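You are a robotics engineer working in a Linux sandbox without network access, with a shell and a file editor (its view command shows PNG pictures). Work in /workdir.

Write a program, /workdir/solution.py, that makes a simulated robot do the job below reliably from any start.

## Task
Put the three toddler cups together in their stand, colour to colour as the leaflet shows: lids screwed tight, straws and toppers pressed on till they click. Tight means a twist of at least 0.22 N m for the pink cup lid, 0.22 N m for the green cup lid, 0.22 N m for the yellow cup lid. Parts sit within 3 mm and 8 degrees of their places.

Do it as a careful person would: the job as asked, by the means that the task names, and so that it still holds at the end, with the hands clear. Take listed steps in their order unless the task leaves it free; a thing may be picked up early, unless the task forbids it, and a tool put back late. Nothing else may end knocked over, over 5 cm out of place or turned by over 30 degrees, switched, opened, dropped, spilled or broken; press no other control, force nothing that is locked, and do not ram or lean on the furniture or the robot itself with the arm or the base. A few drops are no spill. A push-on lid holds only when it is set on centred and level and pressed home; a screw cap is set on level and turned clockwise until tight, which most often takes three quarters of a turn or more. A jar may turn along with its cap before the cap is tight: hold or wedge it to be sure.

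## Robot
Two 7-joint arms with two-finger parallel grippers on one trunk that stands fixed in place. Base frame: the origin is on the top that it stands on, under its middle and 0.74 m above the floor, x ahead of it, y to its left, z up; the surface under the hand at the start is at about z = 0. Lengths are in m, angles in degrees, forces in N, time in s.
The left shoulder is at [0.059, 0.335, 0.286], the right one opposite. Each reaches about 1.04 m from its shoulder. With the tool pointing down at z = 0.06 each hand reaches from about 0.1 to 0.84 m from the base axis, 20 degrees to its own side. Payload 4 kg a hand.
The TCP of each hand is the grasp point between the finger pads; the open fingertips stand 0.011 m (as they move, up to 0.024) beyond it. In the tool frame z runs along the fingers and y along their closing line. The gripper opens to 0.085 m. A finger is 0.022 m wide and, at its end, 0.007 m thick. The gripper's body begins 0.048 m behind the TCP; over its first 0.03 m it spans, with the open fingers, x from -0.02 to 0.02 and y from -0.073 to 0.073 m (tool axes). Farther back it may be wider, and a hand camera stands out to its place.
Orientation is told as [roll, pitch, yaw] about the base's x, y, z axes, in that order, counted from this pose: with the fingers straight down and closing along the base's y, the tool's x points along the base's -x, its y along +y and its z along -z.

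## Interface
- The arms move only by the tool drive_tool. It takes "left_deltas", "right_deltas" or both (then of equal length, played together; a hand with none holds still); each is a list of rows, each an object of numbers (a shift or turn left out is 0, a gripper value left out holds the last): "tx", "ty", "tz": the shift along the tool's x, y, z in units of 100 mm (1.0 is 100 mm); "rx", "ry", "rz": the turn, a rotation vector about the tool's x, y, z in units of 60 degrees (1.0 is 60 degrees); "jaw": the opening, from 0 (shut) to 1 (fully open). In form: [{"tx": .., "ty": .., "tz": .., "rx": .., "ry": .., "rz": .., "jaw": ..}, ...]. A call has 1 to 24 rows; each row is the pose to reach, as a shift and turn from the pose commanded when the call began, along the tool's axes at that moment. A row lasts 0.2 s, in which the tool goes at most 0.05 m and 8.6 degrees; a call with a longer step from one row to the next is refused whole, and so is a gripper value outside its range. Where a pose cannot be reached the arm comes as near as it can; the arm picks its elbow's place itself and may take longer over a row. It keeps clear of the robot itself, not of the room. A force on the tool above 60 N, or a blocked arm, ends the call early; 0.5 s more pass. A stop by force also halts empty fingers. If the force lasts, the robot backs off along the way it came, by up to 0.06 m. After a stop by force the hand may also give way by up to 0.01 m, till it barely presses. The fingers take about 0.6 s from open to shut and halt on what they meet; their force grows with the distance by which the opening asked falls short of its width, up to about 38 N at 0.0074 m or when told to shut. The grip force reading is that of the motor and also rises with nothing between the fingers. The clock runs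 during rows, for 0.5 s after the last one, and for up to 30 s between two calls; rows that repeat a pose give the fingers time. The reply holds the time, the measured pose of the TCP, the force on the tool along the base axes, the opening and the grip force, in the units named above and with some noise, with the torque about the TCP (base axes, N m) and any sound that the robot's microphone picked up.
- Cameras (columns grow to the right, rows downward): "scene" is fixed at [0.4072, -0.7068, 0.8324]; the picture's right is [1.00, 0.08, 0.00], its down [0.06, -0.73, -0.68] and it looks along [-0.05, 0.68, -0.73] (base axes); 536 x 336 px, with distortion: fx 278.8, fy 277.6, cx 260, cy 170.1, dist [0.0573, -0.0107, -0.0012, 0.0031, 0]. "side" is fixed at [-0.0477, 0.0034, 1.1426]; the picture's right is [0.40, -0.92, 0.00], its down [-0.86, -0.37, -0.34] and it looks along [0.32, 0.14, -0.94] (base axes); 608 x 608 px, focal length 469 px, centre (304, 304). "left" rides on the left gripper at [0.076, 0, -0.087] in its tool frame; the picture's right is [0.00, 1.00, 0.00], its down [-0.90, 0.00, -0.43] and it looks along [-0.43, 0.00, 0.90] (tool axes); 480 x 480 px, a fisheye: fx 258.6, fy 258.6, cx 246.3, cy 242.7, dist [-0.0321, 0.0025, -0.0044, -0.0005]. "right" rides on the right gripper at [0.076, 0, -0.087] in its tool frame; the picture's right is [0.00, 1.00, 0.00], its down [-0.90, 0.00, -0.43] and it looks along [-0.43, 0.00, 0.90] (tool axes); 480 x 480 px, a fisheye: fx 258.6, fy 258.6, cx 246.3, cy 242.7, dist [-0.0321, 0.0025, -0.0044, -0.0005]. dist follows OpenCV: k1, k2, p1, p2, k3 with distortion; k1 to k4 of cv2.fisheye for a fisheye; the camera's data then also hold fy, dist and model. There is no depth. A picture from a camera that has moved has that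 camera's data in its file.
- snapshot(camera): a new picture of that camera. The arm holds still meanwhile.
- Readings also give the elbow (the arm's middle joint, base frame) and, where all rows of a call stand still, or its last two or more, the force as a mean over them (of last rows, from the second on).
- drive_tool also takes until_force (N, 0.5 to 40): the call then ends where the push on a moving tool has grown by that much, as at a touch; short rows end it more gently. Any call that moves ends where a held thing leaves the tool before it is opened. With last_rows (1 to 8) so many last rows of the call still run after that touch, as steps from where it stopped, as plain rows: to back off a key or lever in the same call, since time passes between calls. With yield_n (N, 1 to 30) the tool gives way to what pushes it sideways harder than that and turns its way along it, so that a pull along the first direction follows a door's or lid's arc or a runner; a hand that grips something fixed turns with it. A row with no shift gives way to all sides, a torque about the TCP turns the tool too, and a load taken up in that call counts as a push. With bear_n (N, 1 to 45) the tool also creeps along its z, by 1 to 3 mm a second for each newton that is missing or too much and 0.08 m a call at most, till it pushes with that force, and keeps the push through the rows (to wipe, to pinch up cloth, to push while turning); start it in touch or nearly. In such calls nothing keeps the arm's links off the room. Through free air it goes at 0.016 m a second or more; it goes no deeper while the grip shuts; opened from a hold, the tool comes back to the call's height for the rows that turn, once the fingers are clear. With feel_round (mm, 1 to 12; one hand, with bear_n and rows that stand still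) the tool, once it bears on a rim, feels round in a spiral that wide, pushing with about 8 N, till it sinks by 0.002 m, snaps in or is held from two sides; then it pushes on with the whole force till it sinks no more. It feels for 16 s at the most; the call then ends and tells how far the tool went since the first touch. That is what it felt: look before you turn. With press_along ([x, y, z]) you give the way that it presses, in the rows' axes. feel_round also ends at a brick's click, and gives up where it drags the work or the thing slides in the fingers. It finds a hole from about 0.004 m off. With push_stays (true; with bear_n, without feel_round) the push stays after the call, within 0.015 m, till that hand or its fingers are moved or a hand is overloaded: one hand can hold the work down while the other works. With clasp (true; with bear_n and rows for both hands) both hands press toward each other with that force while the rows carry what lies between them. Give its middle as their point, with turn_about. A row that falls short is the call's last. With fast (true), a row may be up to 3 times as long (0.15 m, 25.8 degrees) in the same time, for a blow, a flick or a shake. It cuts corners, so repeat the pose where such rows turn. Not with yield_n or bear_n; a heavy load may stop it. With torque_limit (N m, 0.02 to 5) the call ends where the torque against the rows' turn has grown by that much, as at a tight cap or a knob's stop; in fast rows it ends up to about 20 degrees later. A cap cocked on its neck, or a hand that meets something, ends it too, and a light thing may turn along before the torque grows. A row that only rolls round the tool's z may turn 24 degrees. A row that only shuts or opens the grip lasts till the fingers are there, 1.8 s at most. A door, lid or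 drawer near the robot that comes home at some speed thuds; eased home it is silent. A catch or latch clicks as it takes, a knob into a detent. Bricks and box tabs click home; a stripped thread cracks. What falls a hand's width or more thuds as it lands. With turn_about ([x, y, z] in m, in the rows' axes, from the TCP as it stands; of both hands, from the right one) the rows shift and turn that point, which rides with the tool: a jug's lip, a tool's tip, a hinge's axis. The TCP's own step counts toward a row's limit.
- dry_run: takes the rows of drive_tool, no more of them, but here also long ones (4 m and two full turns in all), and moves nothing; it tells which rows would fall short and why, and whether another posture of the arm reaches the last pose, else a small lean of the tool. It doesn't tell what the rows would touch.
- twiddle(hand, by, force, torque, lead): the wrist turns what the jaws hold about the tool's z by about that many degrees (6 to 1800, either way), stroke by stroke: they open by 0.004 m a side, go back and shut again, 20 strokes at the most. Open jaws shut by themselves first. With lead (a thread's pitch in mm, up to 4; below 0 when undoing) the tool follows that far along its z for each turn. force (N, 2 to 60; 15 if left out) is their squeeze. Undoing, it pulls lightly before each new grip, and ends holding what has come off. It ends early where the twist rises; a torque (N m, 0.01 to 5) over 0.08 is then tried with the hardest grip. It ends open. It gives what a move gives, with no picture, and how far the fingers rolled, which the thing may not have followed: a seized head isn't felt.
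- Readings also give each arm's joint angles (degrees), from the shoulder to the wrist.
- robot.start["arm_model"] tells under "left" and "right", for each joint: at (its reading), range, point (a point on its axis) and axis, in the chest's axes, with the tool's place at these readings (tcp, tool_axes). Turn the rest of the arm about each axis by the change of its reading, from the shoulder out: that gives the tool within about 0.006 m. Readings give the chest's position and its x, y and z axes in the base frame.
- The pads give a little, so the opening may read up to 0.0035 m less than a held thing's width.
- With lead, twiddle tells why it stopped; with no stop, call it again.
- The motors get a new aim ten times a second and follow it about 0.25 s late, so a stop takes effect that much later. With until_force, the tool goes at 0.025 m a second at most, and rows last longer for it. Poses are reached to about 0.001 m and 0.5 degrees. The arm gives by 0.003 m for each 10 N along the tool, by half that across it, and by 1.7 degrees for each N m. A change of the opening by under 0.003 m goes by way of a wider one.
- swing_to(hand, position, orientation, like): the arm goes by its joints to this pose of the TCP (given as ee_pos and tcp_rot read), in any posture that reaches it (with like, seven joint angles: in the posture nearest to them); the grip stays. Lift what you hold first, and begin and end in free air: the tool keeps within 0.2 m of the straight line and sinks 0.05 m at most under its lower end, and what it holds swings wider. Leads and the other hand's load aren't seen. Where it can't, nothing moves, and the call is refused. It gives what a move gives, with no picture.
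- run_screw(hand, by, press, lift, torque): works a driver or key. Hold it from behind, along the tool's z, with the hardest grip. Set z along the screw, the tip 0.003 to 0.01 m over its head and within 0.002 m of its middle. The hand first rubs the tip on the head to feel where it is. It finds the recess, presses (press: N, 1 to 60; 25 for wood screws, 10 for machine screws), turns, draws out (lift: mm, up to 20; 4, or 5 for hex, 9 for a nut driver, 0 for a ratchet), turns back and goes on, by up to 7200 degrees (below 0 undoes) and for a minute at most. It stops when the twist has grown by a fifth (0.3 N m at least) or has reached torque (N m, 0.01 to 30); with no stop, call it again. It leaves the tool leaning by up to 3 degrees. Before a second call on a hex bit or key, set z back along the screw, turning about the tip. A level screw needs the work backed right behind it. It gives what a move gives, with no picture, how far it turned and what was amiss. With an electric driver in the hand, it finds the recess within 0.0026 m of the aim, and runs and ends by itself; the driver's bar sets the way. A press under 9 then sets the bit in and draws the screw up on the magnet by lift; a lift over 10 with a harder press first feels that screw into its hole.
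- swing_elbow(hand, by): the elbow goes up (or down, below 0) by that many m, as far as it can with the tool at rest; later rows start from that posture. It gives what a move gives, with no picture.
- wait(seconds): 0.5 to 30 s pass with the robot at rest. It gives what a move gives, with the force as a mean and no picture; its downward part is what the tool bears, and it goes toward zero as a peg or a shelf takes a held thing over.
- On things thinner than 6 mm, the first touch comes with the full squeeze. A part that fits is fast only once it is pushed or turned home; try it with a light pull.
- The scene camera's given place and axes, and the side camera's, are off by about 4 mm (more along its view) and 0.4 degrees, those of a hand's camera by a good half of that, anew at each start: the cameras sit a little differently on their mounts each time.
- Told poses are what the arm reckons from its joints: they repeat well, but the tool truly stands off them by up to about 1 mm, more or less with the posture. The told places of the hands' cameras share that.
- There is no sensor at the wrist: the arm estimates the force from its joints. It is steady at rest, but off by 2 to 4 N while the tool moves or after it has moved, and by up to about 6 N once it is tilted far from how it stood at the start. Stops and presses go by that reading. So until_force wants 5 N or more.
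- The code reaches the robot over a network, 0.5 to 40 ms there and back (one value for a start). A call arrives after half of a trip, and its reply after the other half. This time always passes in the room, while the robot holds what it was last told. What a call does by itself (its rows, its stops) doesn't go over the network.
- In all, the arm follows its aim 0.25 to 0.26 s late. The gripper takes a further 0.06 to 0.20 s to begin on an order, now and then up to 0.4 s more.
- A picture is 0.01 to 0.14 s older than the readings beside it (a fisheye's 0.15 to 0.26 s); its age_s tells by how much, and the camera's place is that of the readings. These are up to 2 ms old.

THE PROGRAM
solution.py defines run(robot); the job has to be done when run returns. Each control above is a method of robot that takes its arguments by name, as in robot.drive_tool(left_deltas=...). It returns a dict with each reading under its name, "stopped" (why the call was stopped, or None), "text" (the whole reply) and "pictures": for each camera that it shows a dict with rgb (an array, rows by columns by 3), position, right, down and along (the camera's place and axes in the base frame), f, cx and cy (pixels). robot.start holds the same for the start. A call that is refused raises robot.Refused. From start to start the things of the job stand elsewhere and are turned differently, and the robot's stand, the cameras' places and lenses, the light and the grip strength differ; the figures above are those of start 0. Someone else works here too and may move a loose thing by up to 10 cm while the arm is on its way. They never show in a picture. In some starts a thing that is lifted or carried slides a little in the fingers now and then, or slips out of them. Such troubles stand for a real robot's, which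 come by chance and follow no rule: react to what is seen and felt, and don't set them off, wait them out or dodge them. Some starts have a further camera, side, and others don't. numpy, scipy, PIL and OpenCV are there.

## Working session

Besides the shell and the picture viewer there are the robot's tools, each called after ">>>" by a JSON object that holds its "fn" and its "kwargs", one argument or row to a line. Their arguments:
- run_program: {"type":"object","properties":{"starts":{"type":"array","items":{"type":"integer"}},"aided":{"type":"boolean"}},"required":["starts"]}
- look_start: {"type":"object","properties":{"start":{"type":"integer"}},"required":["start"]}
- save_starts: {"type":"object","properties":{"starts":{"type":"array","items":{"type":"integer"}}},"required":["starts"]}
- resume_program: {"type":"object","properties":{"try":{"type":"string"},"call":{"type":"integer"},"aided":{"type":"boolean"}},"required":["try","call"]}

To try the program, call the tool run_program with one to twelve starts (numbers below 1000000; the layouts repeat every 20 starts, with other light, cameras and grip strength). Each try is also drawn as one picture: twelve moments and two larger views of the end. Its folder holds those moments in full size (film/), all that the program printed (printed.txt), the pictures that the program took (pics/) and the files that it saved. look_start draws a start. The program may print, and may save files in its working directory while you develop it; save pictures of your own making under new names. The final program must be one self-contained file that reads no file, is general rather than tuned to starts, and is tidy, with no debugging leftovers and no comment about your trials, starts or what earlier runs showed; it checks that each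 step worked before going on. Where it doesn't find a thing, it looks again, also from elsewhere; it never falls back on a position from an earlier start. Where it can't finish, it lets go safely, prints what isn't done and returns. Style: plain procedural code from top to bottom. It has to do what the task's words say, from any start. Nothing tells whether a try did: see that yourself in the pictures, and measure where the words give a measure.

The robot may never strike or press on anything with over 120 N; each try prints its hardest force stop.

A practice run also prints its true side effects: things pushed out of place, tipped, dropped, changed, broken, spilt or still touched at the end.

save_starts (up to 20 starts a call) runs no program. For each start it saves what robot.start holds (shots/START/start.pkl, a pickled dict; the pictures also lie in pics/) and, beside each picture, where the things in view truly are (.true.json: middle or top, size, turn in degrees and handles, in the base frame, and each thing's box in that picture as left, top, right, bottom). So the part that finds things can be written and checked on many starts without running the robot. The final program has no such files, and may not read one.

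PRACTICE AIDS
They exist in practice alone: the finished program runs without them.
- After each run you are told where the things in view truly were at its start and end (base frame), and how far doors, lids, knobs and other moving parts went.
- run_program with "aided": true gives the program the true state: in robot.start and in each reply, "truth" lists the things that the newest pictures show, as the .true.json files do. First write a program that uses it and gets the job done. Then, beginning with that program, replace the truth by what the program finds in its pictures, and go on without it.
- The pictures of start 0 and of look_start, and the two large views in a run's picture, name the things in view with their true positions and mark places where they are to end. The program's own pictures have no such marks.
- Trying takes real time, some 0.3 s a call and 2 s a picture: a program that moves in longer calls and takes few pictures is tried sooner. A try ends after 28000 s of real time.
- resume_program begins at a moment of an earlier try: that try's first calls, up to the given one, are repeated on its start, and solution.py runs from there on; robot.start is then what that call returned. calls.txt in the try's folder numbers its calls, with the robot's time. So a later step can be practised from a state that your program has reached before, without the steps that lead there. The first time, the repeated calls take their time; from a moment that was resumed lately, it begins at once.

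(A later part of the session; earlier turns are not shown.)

```bash
cd /workdir && ls src dev && wc -l src/*
```

```text
dev:
all0.py
base0.py
build.py
cam0.py
data.py
exp1.py
exp2.py
exp3.py
exp4.py
exp5.py
exp6.py
expc.py
flt.sh
kin0.py
load.py
mont.py
t1.py
t10.py
t11.py
t2.py
t3.py
t4.py
t5.py
t6.py
t7.py
t8.py
t9.py
u1.py
u10.py
u11.py
u12.py
u13.py
u14.py
u15.py
u16.py
u17.py
u18.py
u2.py
u3.py
u4.py
u5.py
u6.py
u7.py
u8.py
u9.py
w1.py
w2.py
w3.py
w4.py
wrap.py

src:
a_head.py
b_pictures.py
c_stand.py
d_room.py
e_fit.py
f_arm.py
g_find.py
h_move.py
i_plan.py
j_sight.py
k_job.py
  142 src/a_head.py
  122 src/b_pictures.py
   87 src/c_stand.py
   33 src/d_room.py
  169 src/e_fit.py
  227 src/f_arm.py
  170 src/g_find.py
  189 src/h_move.py
  151 src/i_plan.py
  279 src/j_sight.py
  423 src/k_job.py
 1992 total
```

```bash
cd /workdir && cat src/a_head.py src/b_*.py
```

```text
"""Puts three toddler cups together in their stand, colour to colour.

The hand cameras survey the table; every part is then measured from close by, carried along a
checked path, measured again in the fingers, set in place under force control and looked at.
Lengths are in m, forces in N, angles in degrees unless a name says otherwise.
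"""
import cv2
import numpy as np
from scipy import ndimage
from scipy.optimize import least_squares
from scipy.sparse.csgraph import dijkstra
from scipy.spatial.transform import Rotation

HANDS = ("left", "right")
COLOURS = ("pink", "green", "yellow")
STEPS = ("boot", "cup", "seal", "lid", "straw", "topper")
UP = np.array([0.0, 0.0, 1.0])

# Each part is round: its profile runs (height, radius) from the middle of its foot, round the
# outside and into its mouth.
PROFILES = {
    "boot": [(0, 0), (0, .0289), (.0336, .0289), (.0336, .0265), (.004, .0265)],
    "cup": [(0, 0), (0, .026), (.0785, .026), (.080, .0243), (.094, .0243), (.094, .0215), (.078, .0215)],
    "seal": [(0, 0), (0, .004), (.080, .004), (.080, .021), (.085, .021), (.085, .0242),
             (.0875, .0242), (.0875, .007), (.0985, .007), (.0985, 0)],
    "lid": [(0, 0), (0, .0289), (.0183, .0289), (.028, .0122), (.036, .0122), (.036, .0077), (.028, .0077)],
    "straw": [(0, 0), (0, .0072), (.0095, .0072), (.0095, .0115), (.017, .0115), (.018, .004),
              (.0517, .004), (.0517, .0025), (.045, .0025)],
    "topper": [(0, 0), (0, .0115), (.015, .0115), (.017, .0107), (.021, .0131), (.026, .014),
               (.031, .0131), (.036, .0098), (.039, .0052), (.040, 0)],
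}

# The room that each part takes up, as cylinders (from height, to height, radius).
BULK = {
    "boot": [(0, .034, .029)],
    "cup": [(0, .095, .026)],
    "seal": [(0, .080, .004), (.080, .0875, .0242), (.0875, .0985, .007)],
    "lid": [(0, .022, .029), (.022, .027, .022), (.027, .037, .012)],
    "straw": [(0, .009, .0072), (.009, .018, .0115), (.018, .052, .004)],
    "topper": [(0, .057, .014)],
}

# How each part can come to rest: the angles of its axis from upright.
RESTS = {"boot": (0, 90, 180), "cup": (0, 90, 180), "seal": (76,), "lid": (0, 90, 148, 180),
         "straw": (0, 102), "topper": (0, 88)}

# Where the pads may hold a part: from height, to height, the width there, and a cost.
HOLDS = {
    "boot": [(.015, .034, .058, 0)],
    "cup": [(.056, .095, .052, 0)],
    "seal": [(.0887, .0985, .014, 0), (.05, .078, .008, 20)],
    "lid": [(.004, .020, .058, 0), (.029, .037, .024, 60)],
    "straw": [(.0195, .052, .008, 0)],
    "topper": [(.017, .036, .028, 0)],
}
CUP_WAIST = [(.04, .077, .052, 0)]

# Heights in the stand of a part's foot: when seated, when it first can catch, when it hangs clear.
SEATED = {"boot": .014, "cup": .018, "seal": .029, "lid": .101, "straw": .129, "topper": .167}
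ENTRY = {"boot": .026, "cup": .048, "seal": .033, "lid": .1165, "straw": .138, "topper": .181}
HOVER = {"boot": .042, "cup": .064, "seal": .129, "lid": .144, "straw": .154, "topper": .197}
LID_SET_ON = .107
# The height of the opening that takes each part, and the height on the part from which it then shows.
MOUTH = {"boot": .026, "cup": .048, "seal": .113, "lid": .12, "straw": .138, "topper": .15}
SHOWS_FROM = {"boot": .013, "cup": .05, "seal": .084, "lid": .004, "straw": .018, "topper": .001}
CLICKING = ("straw", "topper")

STAND_OFF, LIFT = .05, .05     # how far the hand stands back from a part, and lifts it
PEEP = .05                     # the least opening at which the camera sees well between the fingers
LID_OPENING, RUN_DOWN, TIGHTENING_STROKE = .07, 620, 20
TIGHT, TIGHT_ENOUGH = .5, .33  # N m: the twist aimed at, and the least if the cup slips in the fingers
LEAST_MATCH = .36
TRIES = 6
SURVEY = {"left": [(.25, .52), (.39, .52), (.39, .3), (.39, .09), (.25, .09), (.27, .3)],
          "right": [(.27, -.42), (.39, -.42), (.39, -.26), (.39, -.08), (.25, -.08), (.27, -.26)]}

# The stand: three rings in a row, and a coloured dot beside each.
PITCH, DOT_TO_RING, DOT_RADIUS, PLATE_TOP, RING_TOP = .1, .046, .006, .014, .026

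# The furniture on the table.
TRAY_HALF, TRAY_FLOOR, TRAY_RIM = np.array([.168, .138]), .004, .008
LEAFLET_FACE, LEAFLET_HALF, LEAFLET_TOP = np.array([-.866, 0, .5]), .22, .272

world = {}
rng = np.random.default_rng(1)


# ---------------------------------------------------------------- geometry

def unit(v):
    v = np.asarray(v, float)
    return v / (np.linalg.norm(v, axis=-1, keepdims=True) + 1e-12)


def norm(v):
    return np.linalg.norm(v, axis=-1)


def heading(degrees):
    a = np.radians(degrees)
    return np.stack([np.cos(a), np.sin(a), np.zeros_like(a)], -1)


def bearing(v):
    return np.degrees(np.arctan2(v[..., 1], v[..., 0]))


def turn(axis, degrees):
    return Rotation.from_rotvec(np.radians(degrees)[..., None] * axis).as_matrix()


def angle_between(a, b):
    return np.degrees(np.arccos(np.clip(np.sum(a * b, -1), -1, 1)))


def across(axis):
    """Two unit vectors square to an axis and to each other."""
    first = unit(np.cross(axis, UP if abs(axis[2]) < .9 else [1, 0, 0]))
    return first, np.cross(axis, first)


def circle(axis, count):
    """Unit vectors evenly round an axis."""
    angles = np.linspace(0, 2 * np.pi, count, endpoint=False)
    return np.c_[np.cos(angles), np.sin(angles)] @ across(axis)


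def level_grid(xs, ys, z):
    return np.stack(np.broadcast_arrays(xs[:, None], ys[None, :], z), -1)


def at_height(point, z):
    return np.array([point[0], point[1], z])


def in_base(frame, point):
    """A point given in a frame on the table (x, y, heading), in the base frame."""
    return at_height(frame, 0) + np.asarray(point) @ turn(UP, frame[2]).T


def in_frame(frame, point):
    return (point - at_height(frame, 0)) @ turn(UP, frame[2])
# ---------------------------------------------------------------- pictures

def ramp(value, low, high):
    return np.clip((value - low) / (high - low), 0, 1)


def white_balance(rgb):
    """Gains that make the pale surfaces of a picture neutral."""
    px = rgb[::3, ::3].reshape(-1, 3).astype(np.float32)
    top, low = px.max(1), px.min(1)
    pale = px[(low > 120) & (top < 250) & (top - low < .2 * top)]
    if len(pale) < 200:
        return np.ones(3, np.float32)
    return np.median(pale[:, 1:2] / pale, 0)


def camera_axes(picture):
    u, _, v = np.linalg.svd(np.array([picture["right"], picture["down"], picture["along"]]))
    return u @ v


def tool_pose(hand, readings=None):
    readings = readings or world["readings"]
    turned = Rotation.from_euler("xyz", readings[hand + "_tcp_rot"], degrees=True).as_matrix()
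    return np.array(readings[hand + "_ee_pos"]), turned @ FINGERS_DOWN


def clear_of_hand(view, soft, readings):
    """The pixels that show neither the hand itself nor the rim of the lens."""
    dark = (soft.max(-1) < 62) & (np.ptp(soft, axis=-1) < 28)
    labels, _ = ndimage.label(cv2.morphologyEx(dark.astype(np.uint8), cv2.MORPH_OPEN, np.ones((3, 3))))
    rim = np.unique(np.r_[labels[0], labels[-1], labels[:, 0], labels[:, -1]])
    hidden = cv2.morphologyEx(np.isin(labels, rim[rim > 0]).astype(np.uint8), cv2.MORPH_CLOSE, np.ones((9, 9)))
    tcp, axes = tool_pose(view["hand"], readings)
    opening = readings[view["hand"] + "_width"]
    for side in (1, -1):
        pad = np.array([(x, side * (opening / 2 + y), fingertip(opening) - z)
                        for x in (-PAD_HALF, PAD_HALF) for y in (0, .007) for z in (0, .02, .04)])
        cv2.fillConvexPoly(hidden, cv2.convexHull(np.round(project(view, tcp + pad @ axes.T)).astype(np.int32)), 1)
    hidden[norm(np.indices(hidden.shape).transpose(1, 2, 0) - view["centre"][::-1]) > view["focal"][0]] = 1
    hidden[[0, -1]] = hidden[:, [0, -1]] = 1
    return 1 - cv2.dilate(hidden, np.ones((5, 5))).astype(np.float32)


def make_view(hand, picture, readings):
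    """A hand-camera picture with its pose, colour masks and edge directions."""
    axes = camera_axes(picture)
    view = {"hand": hand, "source": (hand, picture, readings), "rgb": picture["rgb"] * world["gains"][hand],
            "told": (readings[hand + "_ee_pos"] + world["lever"][hand] @ axes, axes), "dist": picture["dist"],
            "focal": np.array([picture["f"], picture["fy"]]), "centre": np.array([picture["cx"], picture["cy"]])}
    remount(view, world["mount"][hand])
    soft = cv2.GaussianBlur(view["rgb"], (0, 0), .7)
    view["clear"] = clear_of_hand(view, soft, readings)

    r, g, b = np.moveaxis(soft, -1, 0) / (soft.max(-1) + 25)
    view["pale"] = ramp(np.ptp([r, g, b], axis=0), .3, .15) * ramp(soft.max(-1), 70, 100)
    glare = ramp(picture["rgb"][..., 0].astype(np.float32), 235, 252) * ramp(g - b, .42, .32)
    r = np.where(glare > 0, np.maximum(r, g + glare * (g - b)), r)
    pink = ramp(np.minimum(r - g, r - g - 1.6 * (g - b)), .06, .14)
    yellow = ramp(g - b - 1.75 * (r - g), -.01, .08) * ramp(r - g, -.03, 0) * ramp(g - b, .14, .22)
    view["masks"] = {"pink": pink, "green": ramp(np.minimum(g - r, 1.5 * (g - b)), .04, .12), "yellow": yellow}
    view["wood"] = ramp(r - g, .04, .08) * ramp(g - b, .07, .12) * (1 - yellow) * (1 - pink)

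    log = np.log(soft + 30)
    gx, gy = cv2.Sobel(log, -1, 1, 0) / 8, cv2.Sobel(log, -1, 0, 1) / 8
    strength = (gx * gx + gy * gy).sum(-1) + .016 ** 2
    edges = np.dstack([(gx * gx - gy * gy).sum(-1), 2 * (gx * gy).sum(-1)])
    view["edges"] = edges * (view["clear"] / strength)[..., None]
    view["soft edges"] = 1.3 * cv2.GaussianBlur(view["edges"], (0, 0), 1.3)
    return view


def remount(view, error):
    """Corrects the told camera pose by its mounting error (shift, turn; camera axes)."""
    position, axes = view["told"]
    view["eye"] = position + error[:3] @ axes
    view["axes"] = Rotation.from_rotvec(error[3:]).as_matrix() @ axes


def project(view, points):
    c = ((points - view["eye"]) @ view["axes"].T).astype(np.float32)
    radius = np.hypot(c[..., 0], c[..., 1]) + 1e-9
    theta = np.arctan2(radius, c[..., 2])
    t2, k = theta * theta, view["dist"]
    scale = theta * (1 + t2 * (k[0] + t2 * (k[1] + t2 * (k[2] + t2 * k[3])))) / radius
    scale = np.where(theta > 1.2, 1e5, scale)
    return c[..., :2] * scale[..., None] * view["focal"] + view["centre"]


def sample(image, pixels):
    flat = pixels.reshape(-1, 2).astype(np.float32)
    padded = np.resize(flat, (-(-len(flat) // 512), 512, 2))
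    values = cv2.remap(image, padded, None, cv2.INTER_LINEAR)
    return values.reshape(-1, *image.shape[2:])[:len(flat)].reshape(pixels.shape[:-1] + image.shape[2:])


def behind_leaflet(eye, points):
    if "leaflet" not in world:
        return np.zeros(points.shape[:-1], bool)
    foot = at_height(world["leaflet"], 0)
    near, far = (eye - foot) @ LEAFLET_FACE, (points - foot) @ LEAFLET_FACE
    crossing = eye - foot + (near / (near - far + 1e-9))[..., None] * (points - eye)
    return (near * far < 0) & (np.abs(crossing[..., 1]) < LEAFLET_HALF) & (crossing[..., 2] < LEAFLET_TOP)


def merged(views, image_of, points):
    """What the views show at these points, as a mean that favours cameras straight above."""
    total, weight = 0, 1e-4
    for view in views:
        pixels = project(view, points)
        w = sample(view["clear"], pixels) * unit(view["eye"] - points)[..., 2] ** 6
        w *= ~behind_leaflet(view["eye"], points)
        total, weight = total + w * sample(image_of(view), pixels), weight + w
    return total / weight


def peaks(score, size, count):
    """Indices of the highest local maxima."""
    found = np.argwhere(score == ndimage.maximum_filter(score, size))
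    return found[np.argsort(-score[tuple(found.T)])[:count]]
```

```bash
cd /workdir && cat src/c_stand.py src/d_room.py src/e_fit.py
```

```text
# ---------------------------------------------------------------- the stand

def dot_places(stand):
    """The three dots of a stand (x and y of the middle ring, heading from pink to yellow)."""
    along = heading(stand[2])
    middle = at_height(stand, PLATE_TOP) - DOT_TO_RING * np.cross(UP, along)
    return middle + np.outer([-PITCH, 0, PITCH], along)


def ring_place(colour, z):
    stand = world["stand"]
    return at_height(stand, z) + (COLOURS.index(colour) - 1) * PITCH * heading(stand[2])


def find_stand(views):
    """The stand's pose from its row of dots, or None."""
    cell = .002
    grid = level_grid(np.arange(0, .62, cell), np.arange(-.45, .5, cell), PLATE_TOP)
    spots = []
    for colour in COLOURS:
        seen = merged(views, lambda view: view["masks"][colour], grid).astype(np.float32)
        spot = cv2.blur(seen, (3, 3)) - 2 * cv2.blur(seen, (11, 11)) + .5 * cv2.blur(seen, (5, 5))
        spots.append(spot)
    wide = [ndimage.maximum_filter(spot, 5) for spot in spots]
    angles = np.arange(0, 360.)
    best, stand = .15, None
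    for i, j in peaks(spots[1], 7, 12):
        steps = heading(angles)[:, 1::-1] * PITCH / cell
        ends = np.array([sample(wide[0], [j, i] - steps), sample(wide[2], [j, i] + steps)])
        score = np.minimum(ends.min(0), spots[1][i, j]) + .2 * ends.sum(0)
        if score.max() > best:
            best, angle = score.max(), angles[score.argmax()]
            stand = np.r_[(grid[i, j] + DOT_TO_RING * heading(angle + 90))[:2], angle]
    return stand


def find_dot(view, colour, place):
    """The pixel of a dot that lies near this place, or None if it isn't seen whole."""
    steps = np.arange(-.009, .0091, .0005)
    patch = level_grid(steps, steps, 0)
    radius = norm(patch)
    if unit(view["eye"] - place)[2] < .6:
        return None
    start = place
    for _ in range(4):
        weight = sample(view["masks"][colour], project(view, place + patch)) * (radius < .009)
        if weight.sum() < 60:
            return None
        place = place + np.tensordot(weight, patch, 2) / weight.sum()
    inner, outer = radius < .6 * DOT_RADIUS, (radius > 1.3 * DOT_RADIUS) & (radius < .009)
    for _ in range(3):
        pixels = project(view, place + patch)
        rgb = sample(view["rgb"], pixels)
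        ground = np.median(rgb[outer], 0)
        tint = np.median(rgb[inner], 0) - ground
        tint_only = tint - ground * (tint @ ground) / (ground @ ground)
        weight = ramp((rgb - ground) @ tint_only / (tint @ tint_only + 1e-6), .2, .8) * (radius < .009)
        place = place + np.tensordot(weight, patch, 2) / (weight.sum() + 1e-6)
    area = weight.sum() * .0005 ** 2 / (np.pi * DOT_RADIUS ** 2)
    whole = .8 < area < 1.25 and weight[outer].mean() < .15 and sample(view["clear"], pixels).min() > .5
    return project(view, place) if whole and norm(place - start) < .012 else None


def sight_dots(views, stand):
    sights = [(view, k, find_dot(view, COLOURS[k], place))
              for view in views for k, place in enumerate(dot_places(stand))]
    return [sight for sight in sights if sight[2] is not None]


def calibrate(hand, views):
    """Finds a hand camera's mounting error from the dots, seen from several sides."""
    sights = sight_dots(views, world["stand"])
    spread = np.array([.002] * 3 + [.003] * 3)

    def misfit(x):
        for view in views:
            remount(view, x[:6] * spread)
        places = dot_places(world["stand"] + x[6:] * [.001, .001, 1])
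        return np.concatenate([(project(view, places[k]) - pixel) / .3 for view, k, pixel in sights]
                              + [.5 * x[:6]])

    fit = least_squares(misfit, np.full(9, .1), diff_step=.05, loss="soft_l1")
    misfit(fit.x)
    world["mount"][hand] = fit.x[:6] * spread
    world["stand"] = world["stand"] + fit.x[6:] * [.001, .001, 1]


# ---------------------------------------------------------------- the room
# A tray is known by the x and y of its middle and by its heading.

def match_table(wood, middle, angle, boxes, reach):
    """Where near a point a turned pattern of boxes (x from, to, y from, to, weight) fits the wood best."""
    cell = .002
    steps = np.arange(-np.abs(boxes)[:, :4].max() - reach - .01, np.abs(boxes)[:, :4].max() + reach + .01, cell)
    grid = in_base(np.r_[middle, angle], level_grid(steps, steps, 0))
    sums = cv2.integral(2 * sample(wood, (grid[..., 1::-1] + 1) / cell).astype(np.float64) - 1)
    i = np.flatnonzero(np.abs(steps) <= reach)
    score = 0
    for *box, weight in boxes:
        a, b, c, d = (i + k for k in np.round(np.array(box) / cell).astype(int))
        score = score + weight * (sums[np.ix_(b, d)] - sums[np.ix_(a, d)] - sums[np.ix_(b, c)] + sums[np.ix_(a, c)])
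    a, b = np.unravel_index(score.argmax(), score.shape)
    return score.max(), np.r_[grid[i[a], i[b], :2] - cell / 2, angle]


def find_room(views):
    """The table's far right corner, the rack, the tray and the leaflet's foot."""
    steps = np.arange(-1, 1, .002)
    wood = merged(views, lambda view: view["wood"], level_grid(steps, steps, .002)).astype(np.float32)
    edges = [(-.5, 0, 0, .05, 1), (-.5, 0, -.05, 0, -1), (-.1, 0, 0, .3, 1), (0, .04, 0, .3, -1),
             (-.44, -.14, .08, .31, -.2), (-.44, -.14, .81, 1.04, -.2)]
    corner = match_table(wood, (.62, -.52), 0, edges, .25)[1][:2]
    x, y = TRAY_HALF
    rim = [(-x, x, -y, y, -2), (-x - .015, x + .015, -y - .015, y + .015, 1)]
    trays = [max((match_table(wood, corner + offset, angle, rim, .08) for angle in range(-16, 17)),
                 key=lambda fit: fit[0])[1] for offset in ([-.29, .195], [-.29, .926])]
    front = [(-.02, 0, -.2, .2, 1), (0, .012, -.2, .2, -1)]
    foot = corner + [-.2, .56]
    foot[0] = match_table(wood, foot, 0, front, .04)[1][0]
    world.update(corner=corner, trays=trays, leaflet=foot)
# ---------------------------------------------------------------- fitting a part to pictures
# A pose is a pair: the middle of the part's foot, and its axis from foot to top.

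def length_of(kind):
    return max(z for z, _ in PROFILES[kind])


def middle_of(kind, pose):
    return pose[0] + pose[1] * length_of(kind) / 2


def radius_at(kind, heights):
    """The outer radius of a part at these heights along its axis; negative beyond its ends."""
    z, r = np.array(PROFILES[kind], float).T
    top = np.argmax(z) + 1
    return np.interp(heights, z[1:top] + np.arange(top - 1) * 1e-7, r[1:top], left=-1, right=-1)


def outline(kind, pose, view, above=-1.):
    """A part's visible edges: points, outward normals in the picture, and which bound its shape."""
    foot, axis = pose
    z, r = np.array(PROFILES[kind], float).T
    normals = unit(np.c_[np.diff(z), -np.diff(r)])
    height = (view["eye"] - foot) @ axis
    offset = view["eye"] - foot - height * axis + 1e-6 * across(axis)[0]
    frame = np.array([unit(offset), np.cross(axis, unit(offset)), axis])
    spacing = max(.0025, r.max() / 7)
    rows = []
    for k, (nr, nz) in enumerate(normals):
        reach = (nr * r[k] - nz * (height - z[k])) / norm(offset)
        if nr > abs(reach):
            c = reach / nr
            count = int(np.ceil(np.hypot(z[k + 1] - z[k], r[k + 1] - r[k]) / spacing))
            for s in np.sqrt(1 - c * c) * np.array([1, -1]):
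                for t in (np.arange(count) + .5) / count:
                    rt, zt = r[k] + t * (r[k + 1] - r[k]), z[k] + t * (z[k + 1] - z[k])
                    rows.append([rt * c, rt * s, zt, -nz * c, -nz * s, nr, nr * c, nr * s, nz, 1])
        br, bz = normals[k - 1]
        if k and br * nz - bz * nr > 0:
            count = max(14, int(2 * np.pi * r[k] / spacing))
            for a in np.arange(count) * 2 * np.pi / count:
                c, s = np.cos(a), np.sin(a)
                faces = [n[0] * (norm(offset) * c - r[k]) + n[1] * (height - z[k]) > 0
                         for n in normals[k - 1:k + 1]]
                if faces[0] != faces[1] or (faces[0] and br * nr + bz * nz < .8):
                    rows.append([r[k] * c, r[k] * s, z[k], -s, c, 0,
                                 (br + nr) * c, (br + nr) * s, bz + nz, faces[0] != faces[1]])
    rows = np.array(rows)
    rays = unit([norm(offset), 0, height] - rows[:, :3])
    steps = np.arange(.002, .1, .002)
    blocked = []
    for way in (1, -1):
        line = rows[:, None, :3] + way * steps[:, None] * rays[:, None]
        blocked.append((norm(line[..., :2]) < radius_at(kind, line[..., 2]) - .0005).any(1))
    shown = ~blocked[0] & (rows[:, 2] >= above)
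    points = foot + rows[shown, :3] @ frame
    here, along, out = (project(view, points + .001 * d @ frame)
                        for d in (np.zeros(3), rows[shown, 3:6], rows[shown, 6:9]))
    normal = unit(along - here)[:, ::-1] * [1, -1]
    normal *= np.where(np.sum(normal * (out - here), 1) < 0, -1, 1)[:, None]
    return points, normal, (rows[shown, 9] > 0) & ~blocked[1][shown]


def shifted(points, pivot, twists):
    """Points moved by each twist (a shift, and a turn in radians about the pivot)."""
    turns = Rotation.from_rotvec(twists[:, 3:]).as_matrix()
    return (points - pivot) @ turns.transpose(0, 2, 1) + (pivot + twists[:, :3])[:, None]


def shifted_pose(pose, pivot, twist):
    foot, tip = shifted(np.array([pose[0], pose[0] + pose[1]]), pivot, twist[None])[0]
    return foot, unit(tip - foot)


def freedoms(shifts, turns=()):
    """The ways a pose may be off, each as a twist of its likely size."""
    return np.array([[*s, 0, 0, 0] for s in shifts] + [[0, 0, 0, *np.radians(t)] for t in turns], float)


def match(kind, colour, pose, views, twists, pivot, width=1.5, above=-1.):
    """How well the pictures show the part at each twist of this pose (about 0 to 1)."""
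    total, weight = np.zeros(len(twists)), 0
    for view in views:
        points, normal, bounds = outline(kind, pose, view, above)
        seen = sample(view["clear"], project(view, points)) > .5 if len(points) else []
        if np.sum(seen) < 8:
            continue
        pixels = project(view, shifted(points[seen], pivot, twists))
        normal, bounds = normal[seen], bounds[seen]
        double = np.c_[normal[:, 0] ** 2 - normal[:, 1] ** 2, 2 * normal[:, 0] * normal[:, 1]]
        edges = (sample(view["edges" if width < 2 else "soft edges"], pixels) * double).sum(-1)
        score = edges.mean(1)
        tube = (points[seen] - pose[0]) @ pose[1] < .079
        if kind == "seal" and 20 < tube.sum() < len(tube) - 8:
            pale = sample(view["pale"], pixels[:, tube] - width * normal[tube]).mean(1)
            halves = np.array([edges[:, tube].mean(1), edges[:, ~tube].mean(1)])
            score = (halves.mean(0) + halves.min(0)) / 2 * ramp(pale, .1, .6)
        elif colour and bounds.any():
            mask, step = view["masks"][colour], normal[bounds] * width
            inside, outside = (sample(mask, pixels[:, bounds] + way * step) for way in (-1, 1))
            score = .4 * score + .6 * (inside - outside).mean(1)
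        total, weight = total + seen.mean() * score, weight + seen.mean()
    return total / max(weight, .5)


def search(kind, colour, pose, views, ways, rounds=5, tries=200, above=-1.):
    """The best matching pose near a guess, by ever closer random tries; and its match."""
    pivot = middle_of(kind, pose)
    mean, spread, score = np.zeros(len(ways)), np.eye(len(ways)), 0
    for k in range(rounds):
        steps = rng.multivariate_normal(np.zeros(len(ways)), spread, tries)
        steps[0] = 0
        twist = mean @ ways
        scores = match(kind, colour, shifted_pose(pose, pivot, twist), views, steps @ ways,
                       pivot + twist[:3], 3 if k < rounds - 3 else 1.5, above)
        ranks = np.argsort(.004 * ((mean + steps) ** 2).sum(1) - scores)
        elite = steps[ranks[:tries // 12]] - steps[ranks[0]]
        mean, score = mean + steps[ranks[0]], scores[ranks[0]]
        spread = .7 * elite.T @ elite / len(elite) + .1 * spread
    return shifted_pose(pose, pivot, mean @ ways), score


def nearest_edges(view, pixels, normal, reach):
    """How far along each normal the picture's edge lies, and how clear it is (0 to 1)."""
    offsets = np.arange(-reach - 1, reach + 1.01, .5)
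    line = pixels[:, None] + offsets[:, None] * normal[:, None]
    rgb = sample(view["rgb"], line)
    slope = ndimage.gaussian_filter1d(norm(rgb[:, 2:] - rgb[:, :-2]), 1, axis=1)
    crest = (slope[:, 1:-1] >= slope[:, :-2]) & (slope[:, 1:-1] > slope[:, 2:])
    k = (slope[:, 1:-1] * crest * np.exp(-(offsets[2:-2] / reach) ** 2)).argmax(1)
    rows = np.arange(len(k))
    before, top, after = (slope[rows, k + i] for i in range(3))
    offset = offsets[2 + k] + .25 * np.clip((after - before) / (2 * top - before - after + 1e-6), -2, 2)
    return offset, crest[rows, k] * ramp(top, 2, 12) * (sample(view["clear"], pixels) > .9)


def polish(kind, pose, views, ways, prior=None, above=-1.):
    """The pose fitted to the pictures' edges, and the share of its outline that lies on them."""
    start = prior or pose
    pivot = middle_of(kind, start)
    twist = np.r_[middle_of(kind, pose) - pivot, np.cross(start[1], pose[1])]
    x, share = np.r_[np.linalg.lstsq(ways.T, twist, rcond=None)[0], 0], 0
    for reach in (2.5, 2, 1.5, 1.5):
        twist = x[:-1] @ ways
        pose = shifted_pose(start, pivot, twist)
        slopes, offsets, weights = [], [], []
        for view in views:
            points, normal, bounds = outline(kind, pose, view, above)
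            if len(points) < 8:
                continue
            pixels = project(view, points)
            moved = project(view, shifted(points, pivot + twist[:3], ways * .1))
            offset, weight = nearest_edges(view, pixels, normal, reach)
            seen = sample(view["clear"], pixels) > .9
            slopes.append(np.c_[10 * ((moved - pixels) * normal).sum(-1).T, .5 * bounds][seen])
            offsets.append((offset - .5 * x[-1] * bounds)[seen])
            weights.append(weight[seen])
        if sum(map(len, weights)) < 12:
            return pose, 0
        slope, offset, weight = (np.concatenate(a) for a in (slopes, offsets, weights))
        step = np.zeros(len(x))
        for _ in range(6):
            miss = offset - slope @ step
            w = weight / (1 + (miss / (.3 * reach)) ** 2) ** 2
            step = np.linalg.solve(slope.T * w @ slope + np.eye(len(x)), slope.T * w @ offset - x)
        x, share = x + step, np.mean(weight * (np.abs(miss) < .8))
    return shifted_pose(start, pivot, x[:-1] @ ways), share
```

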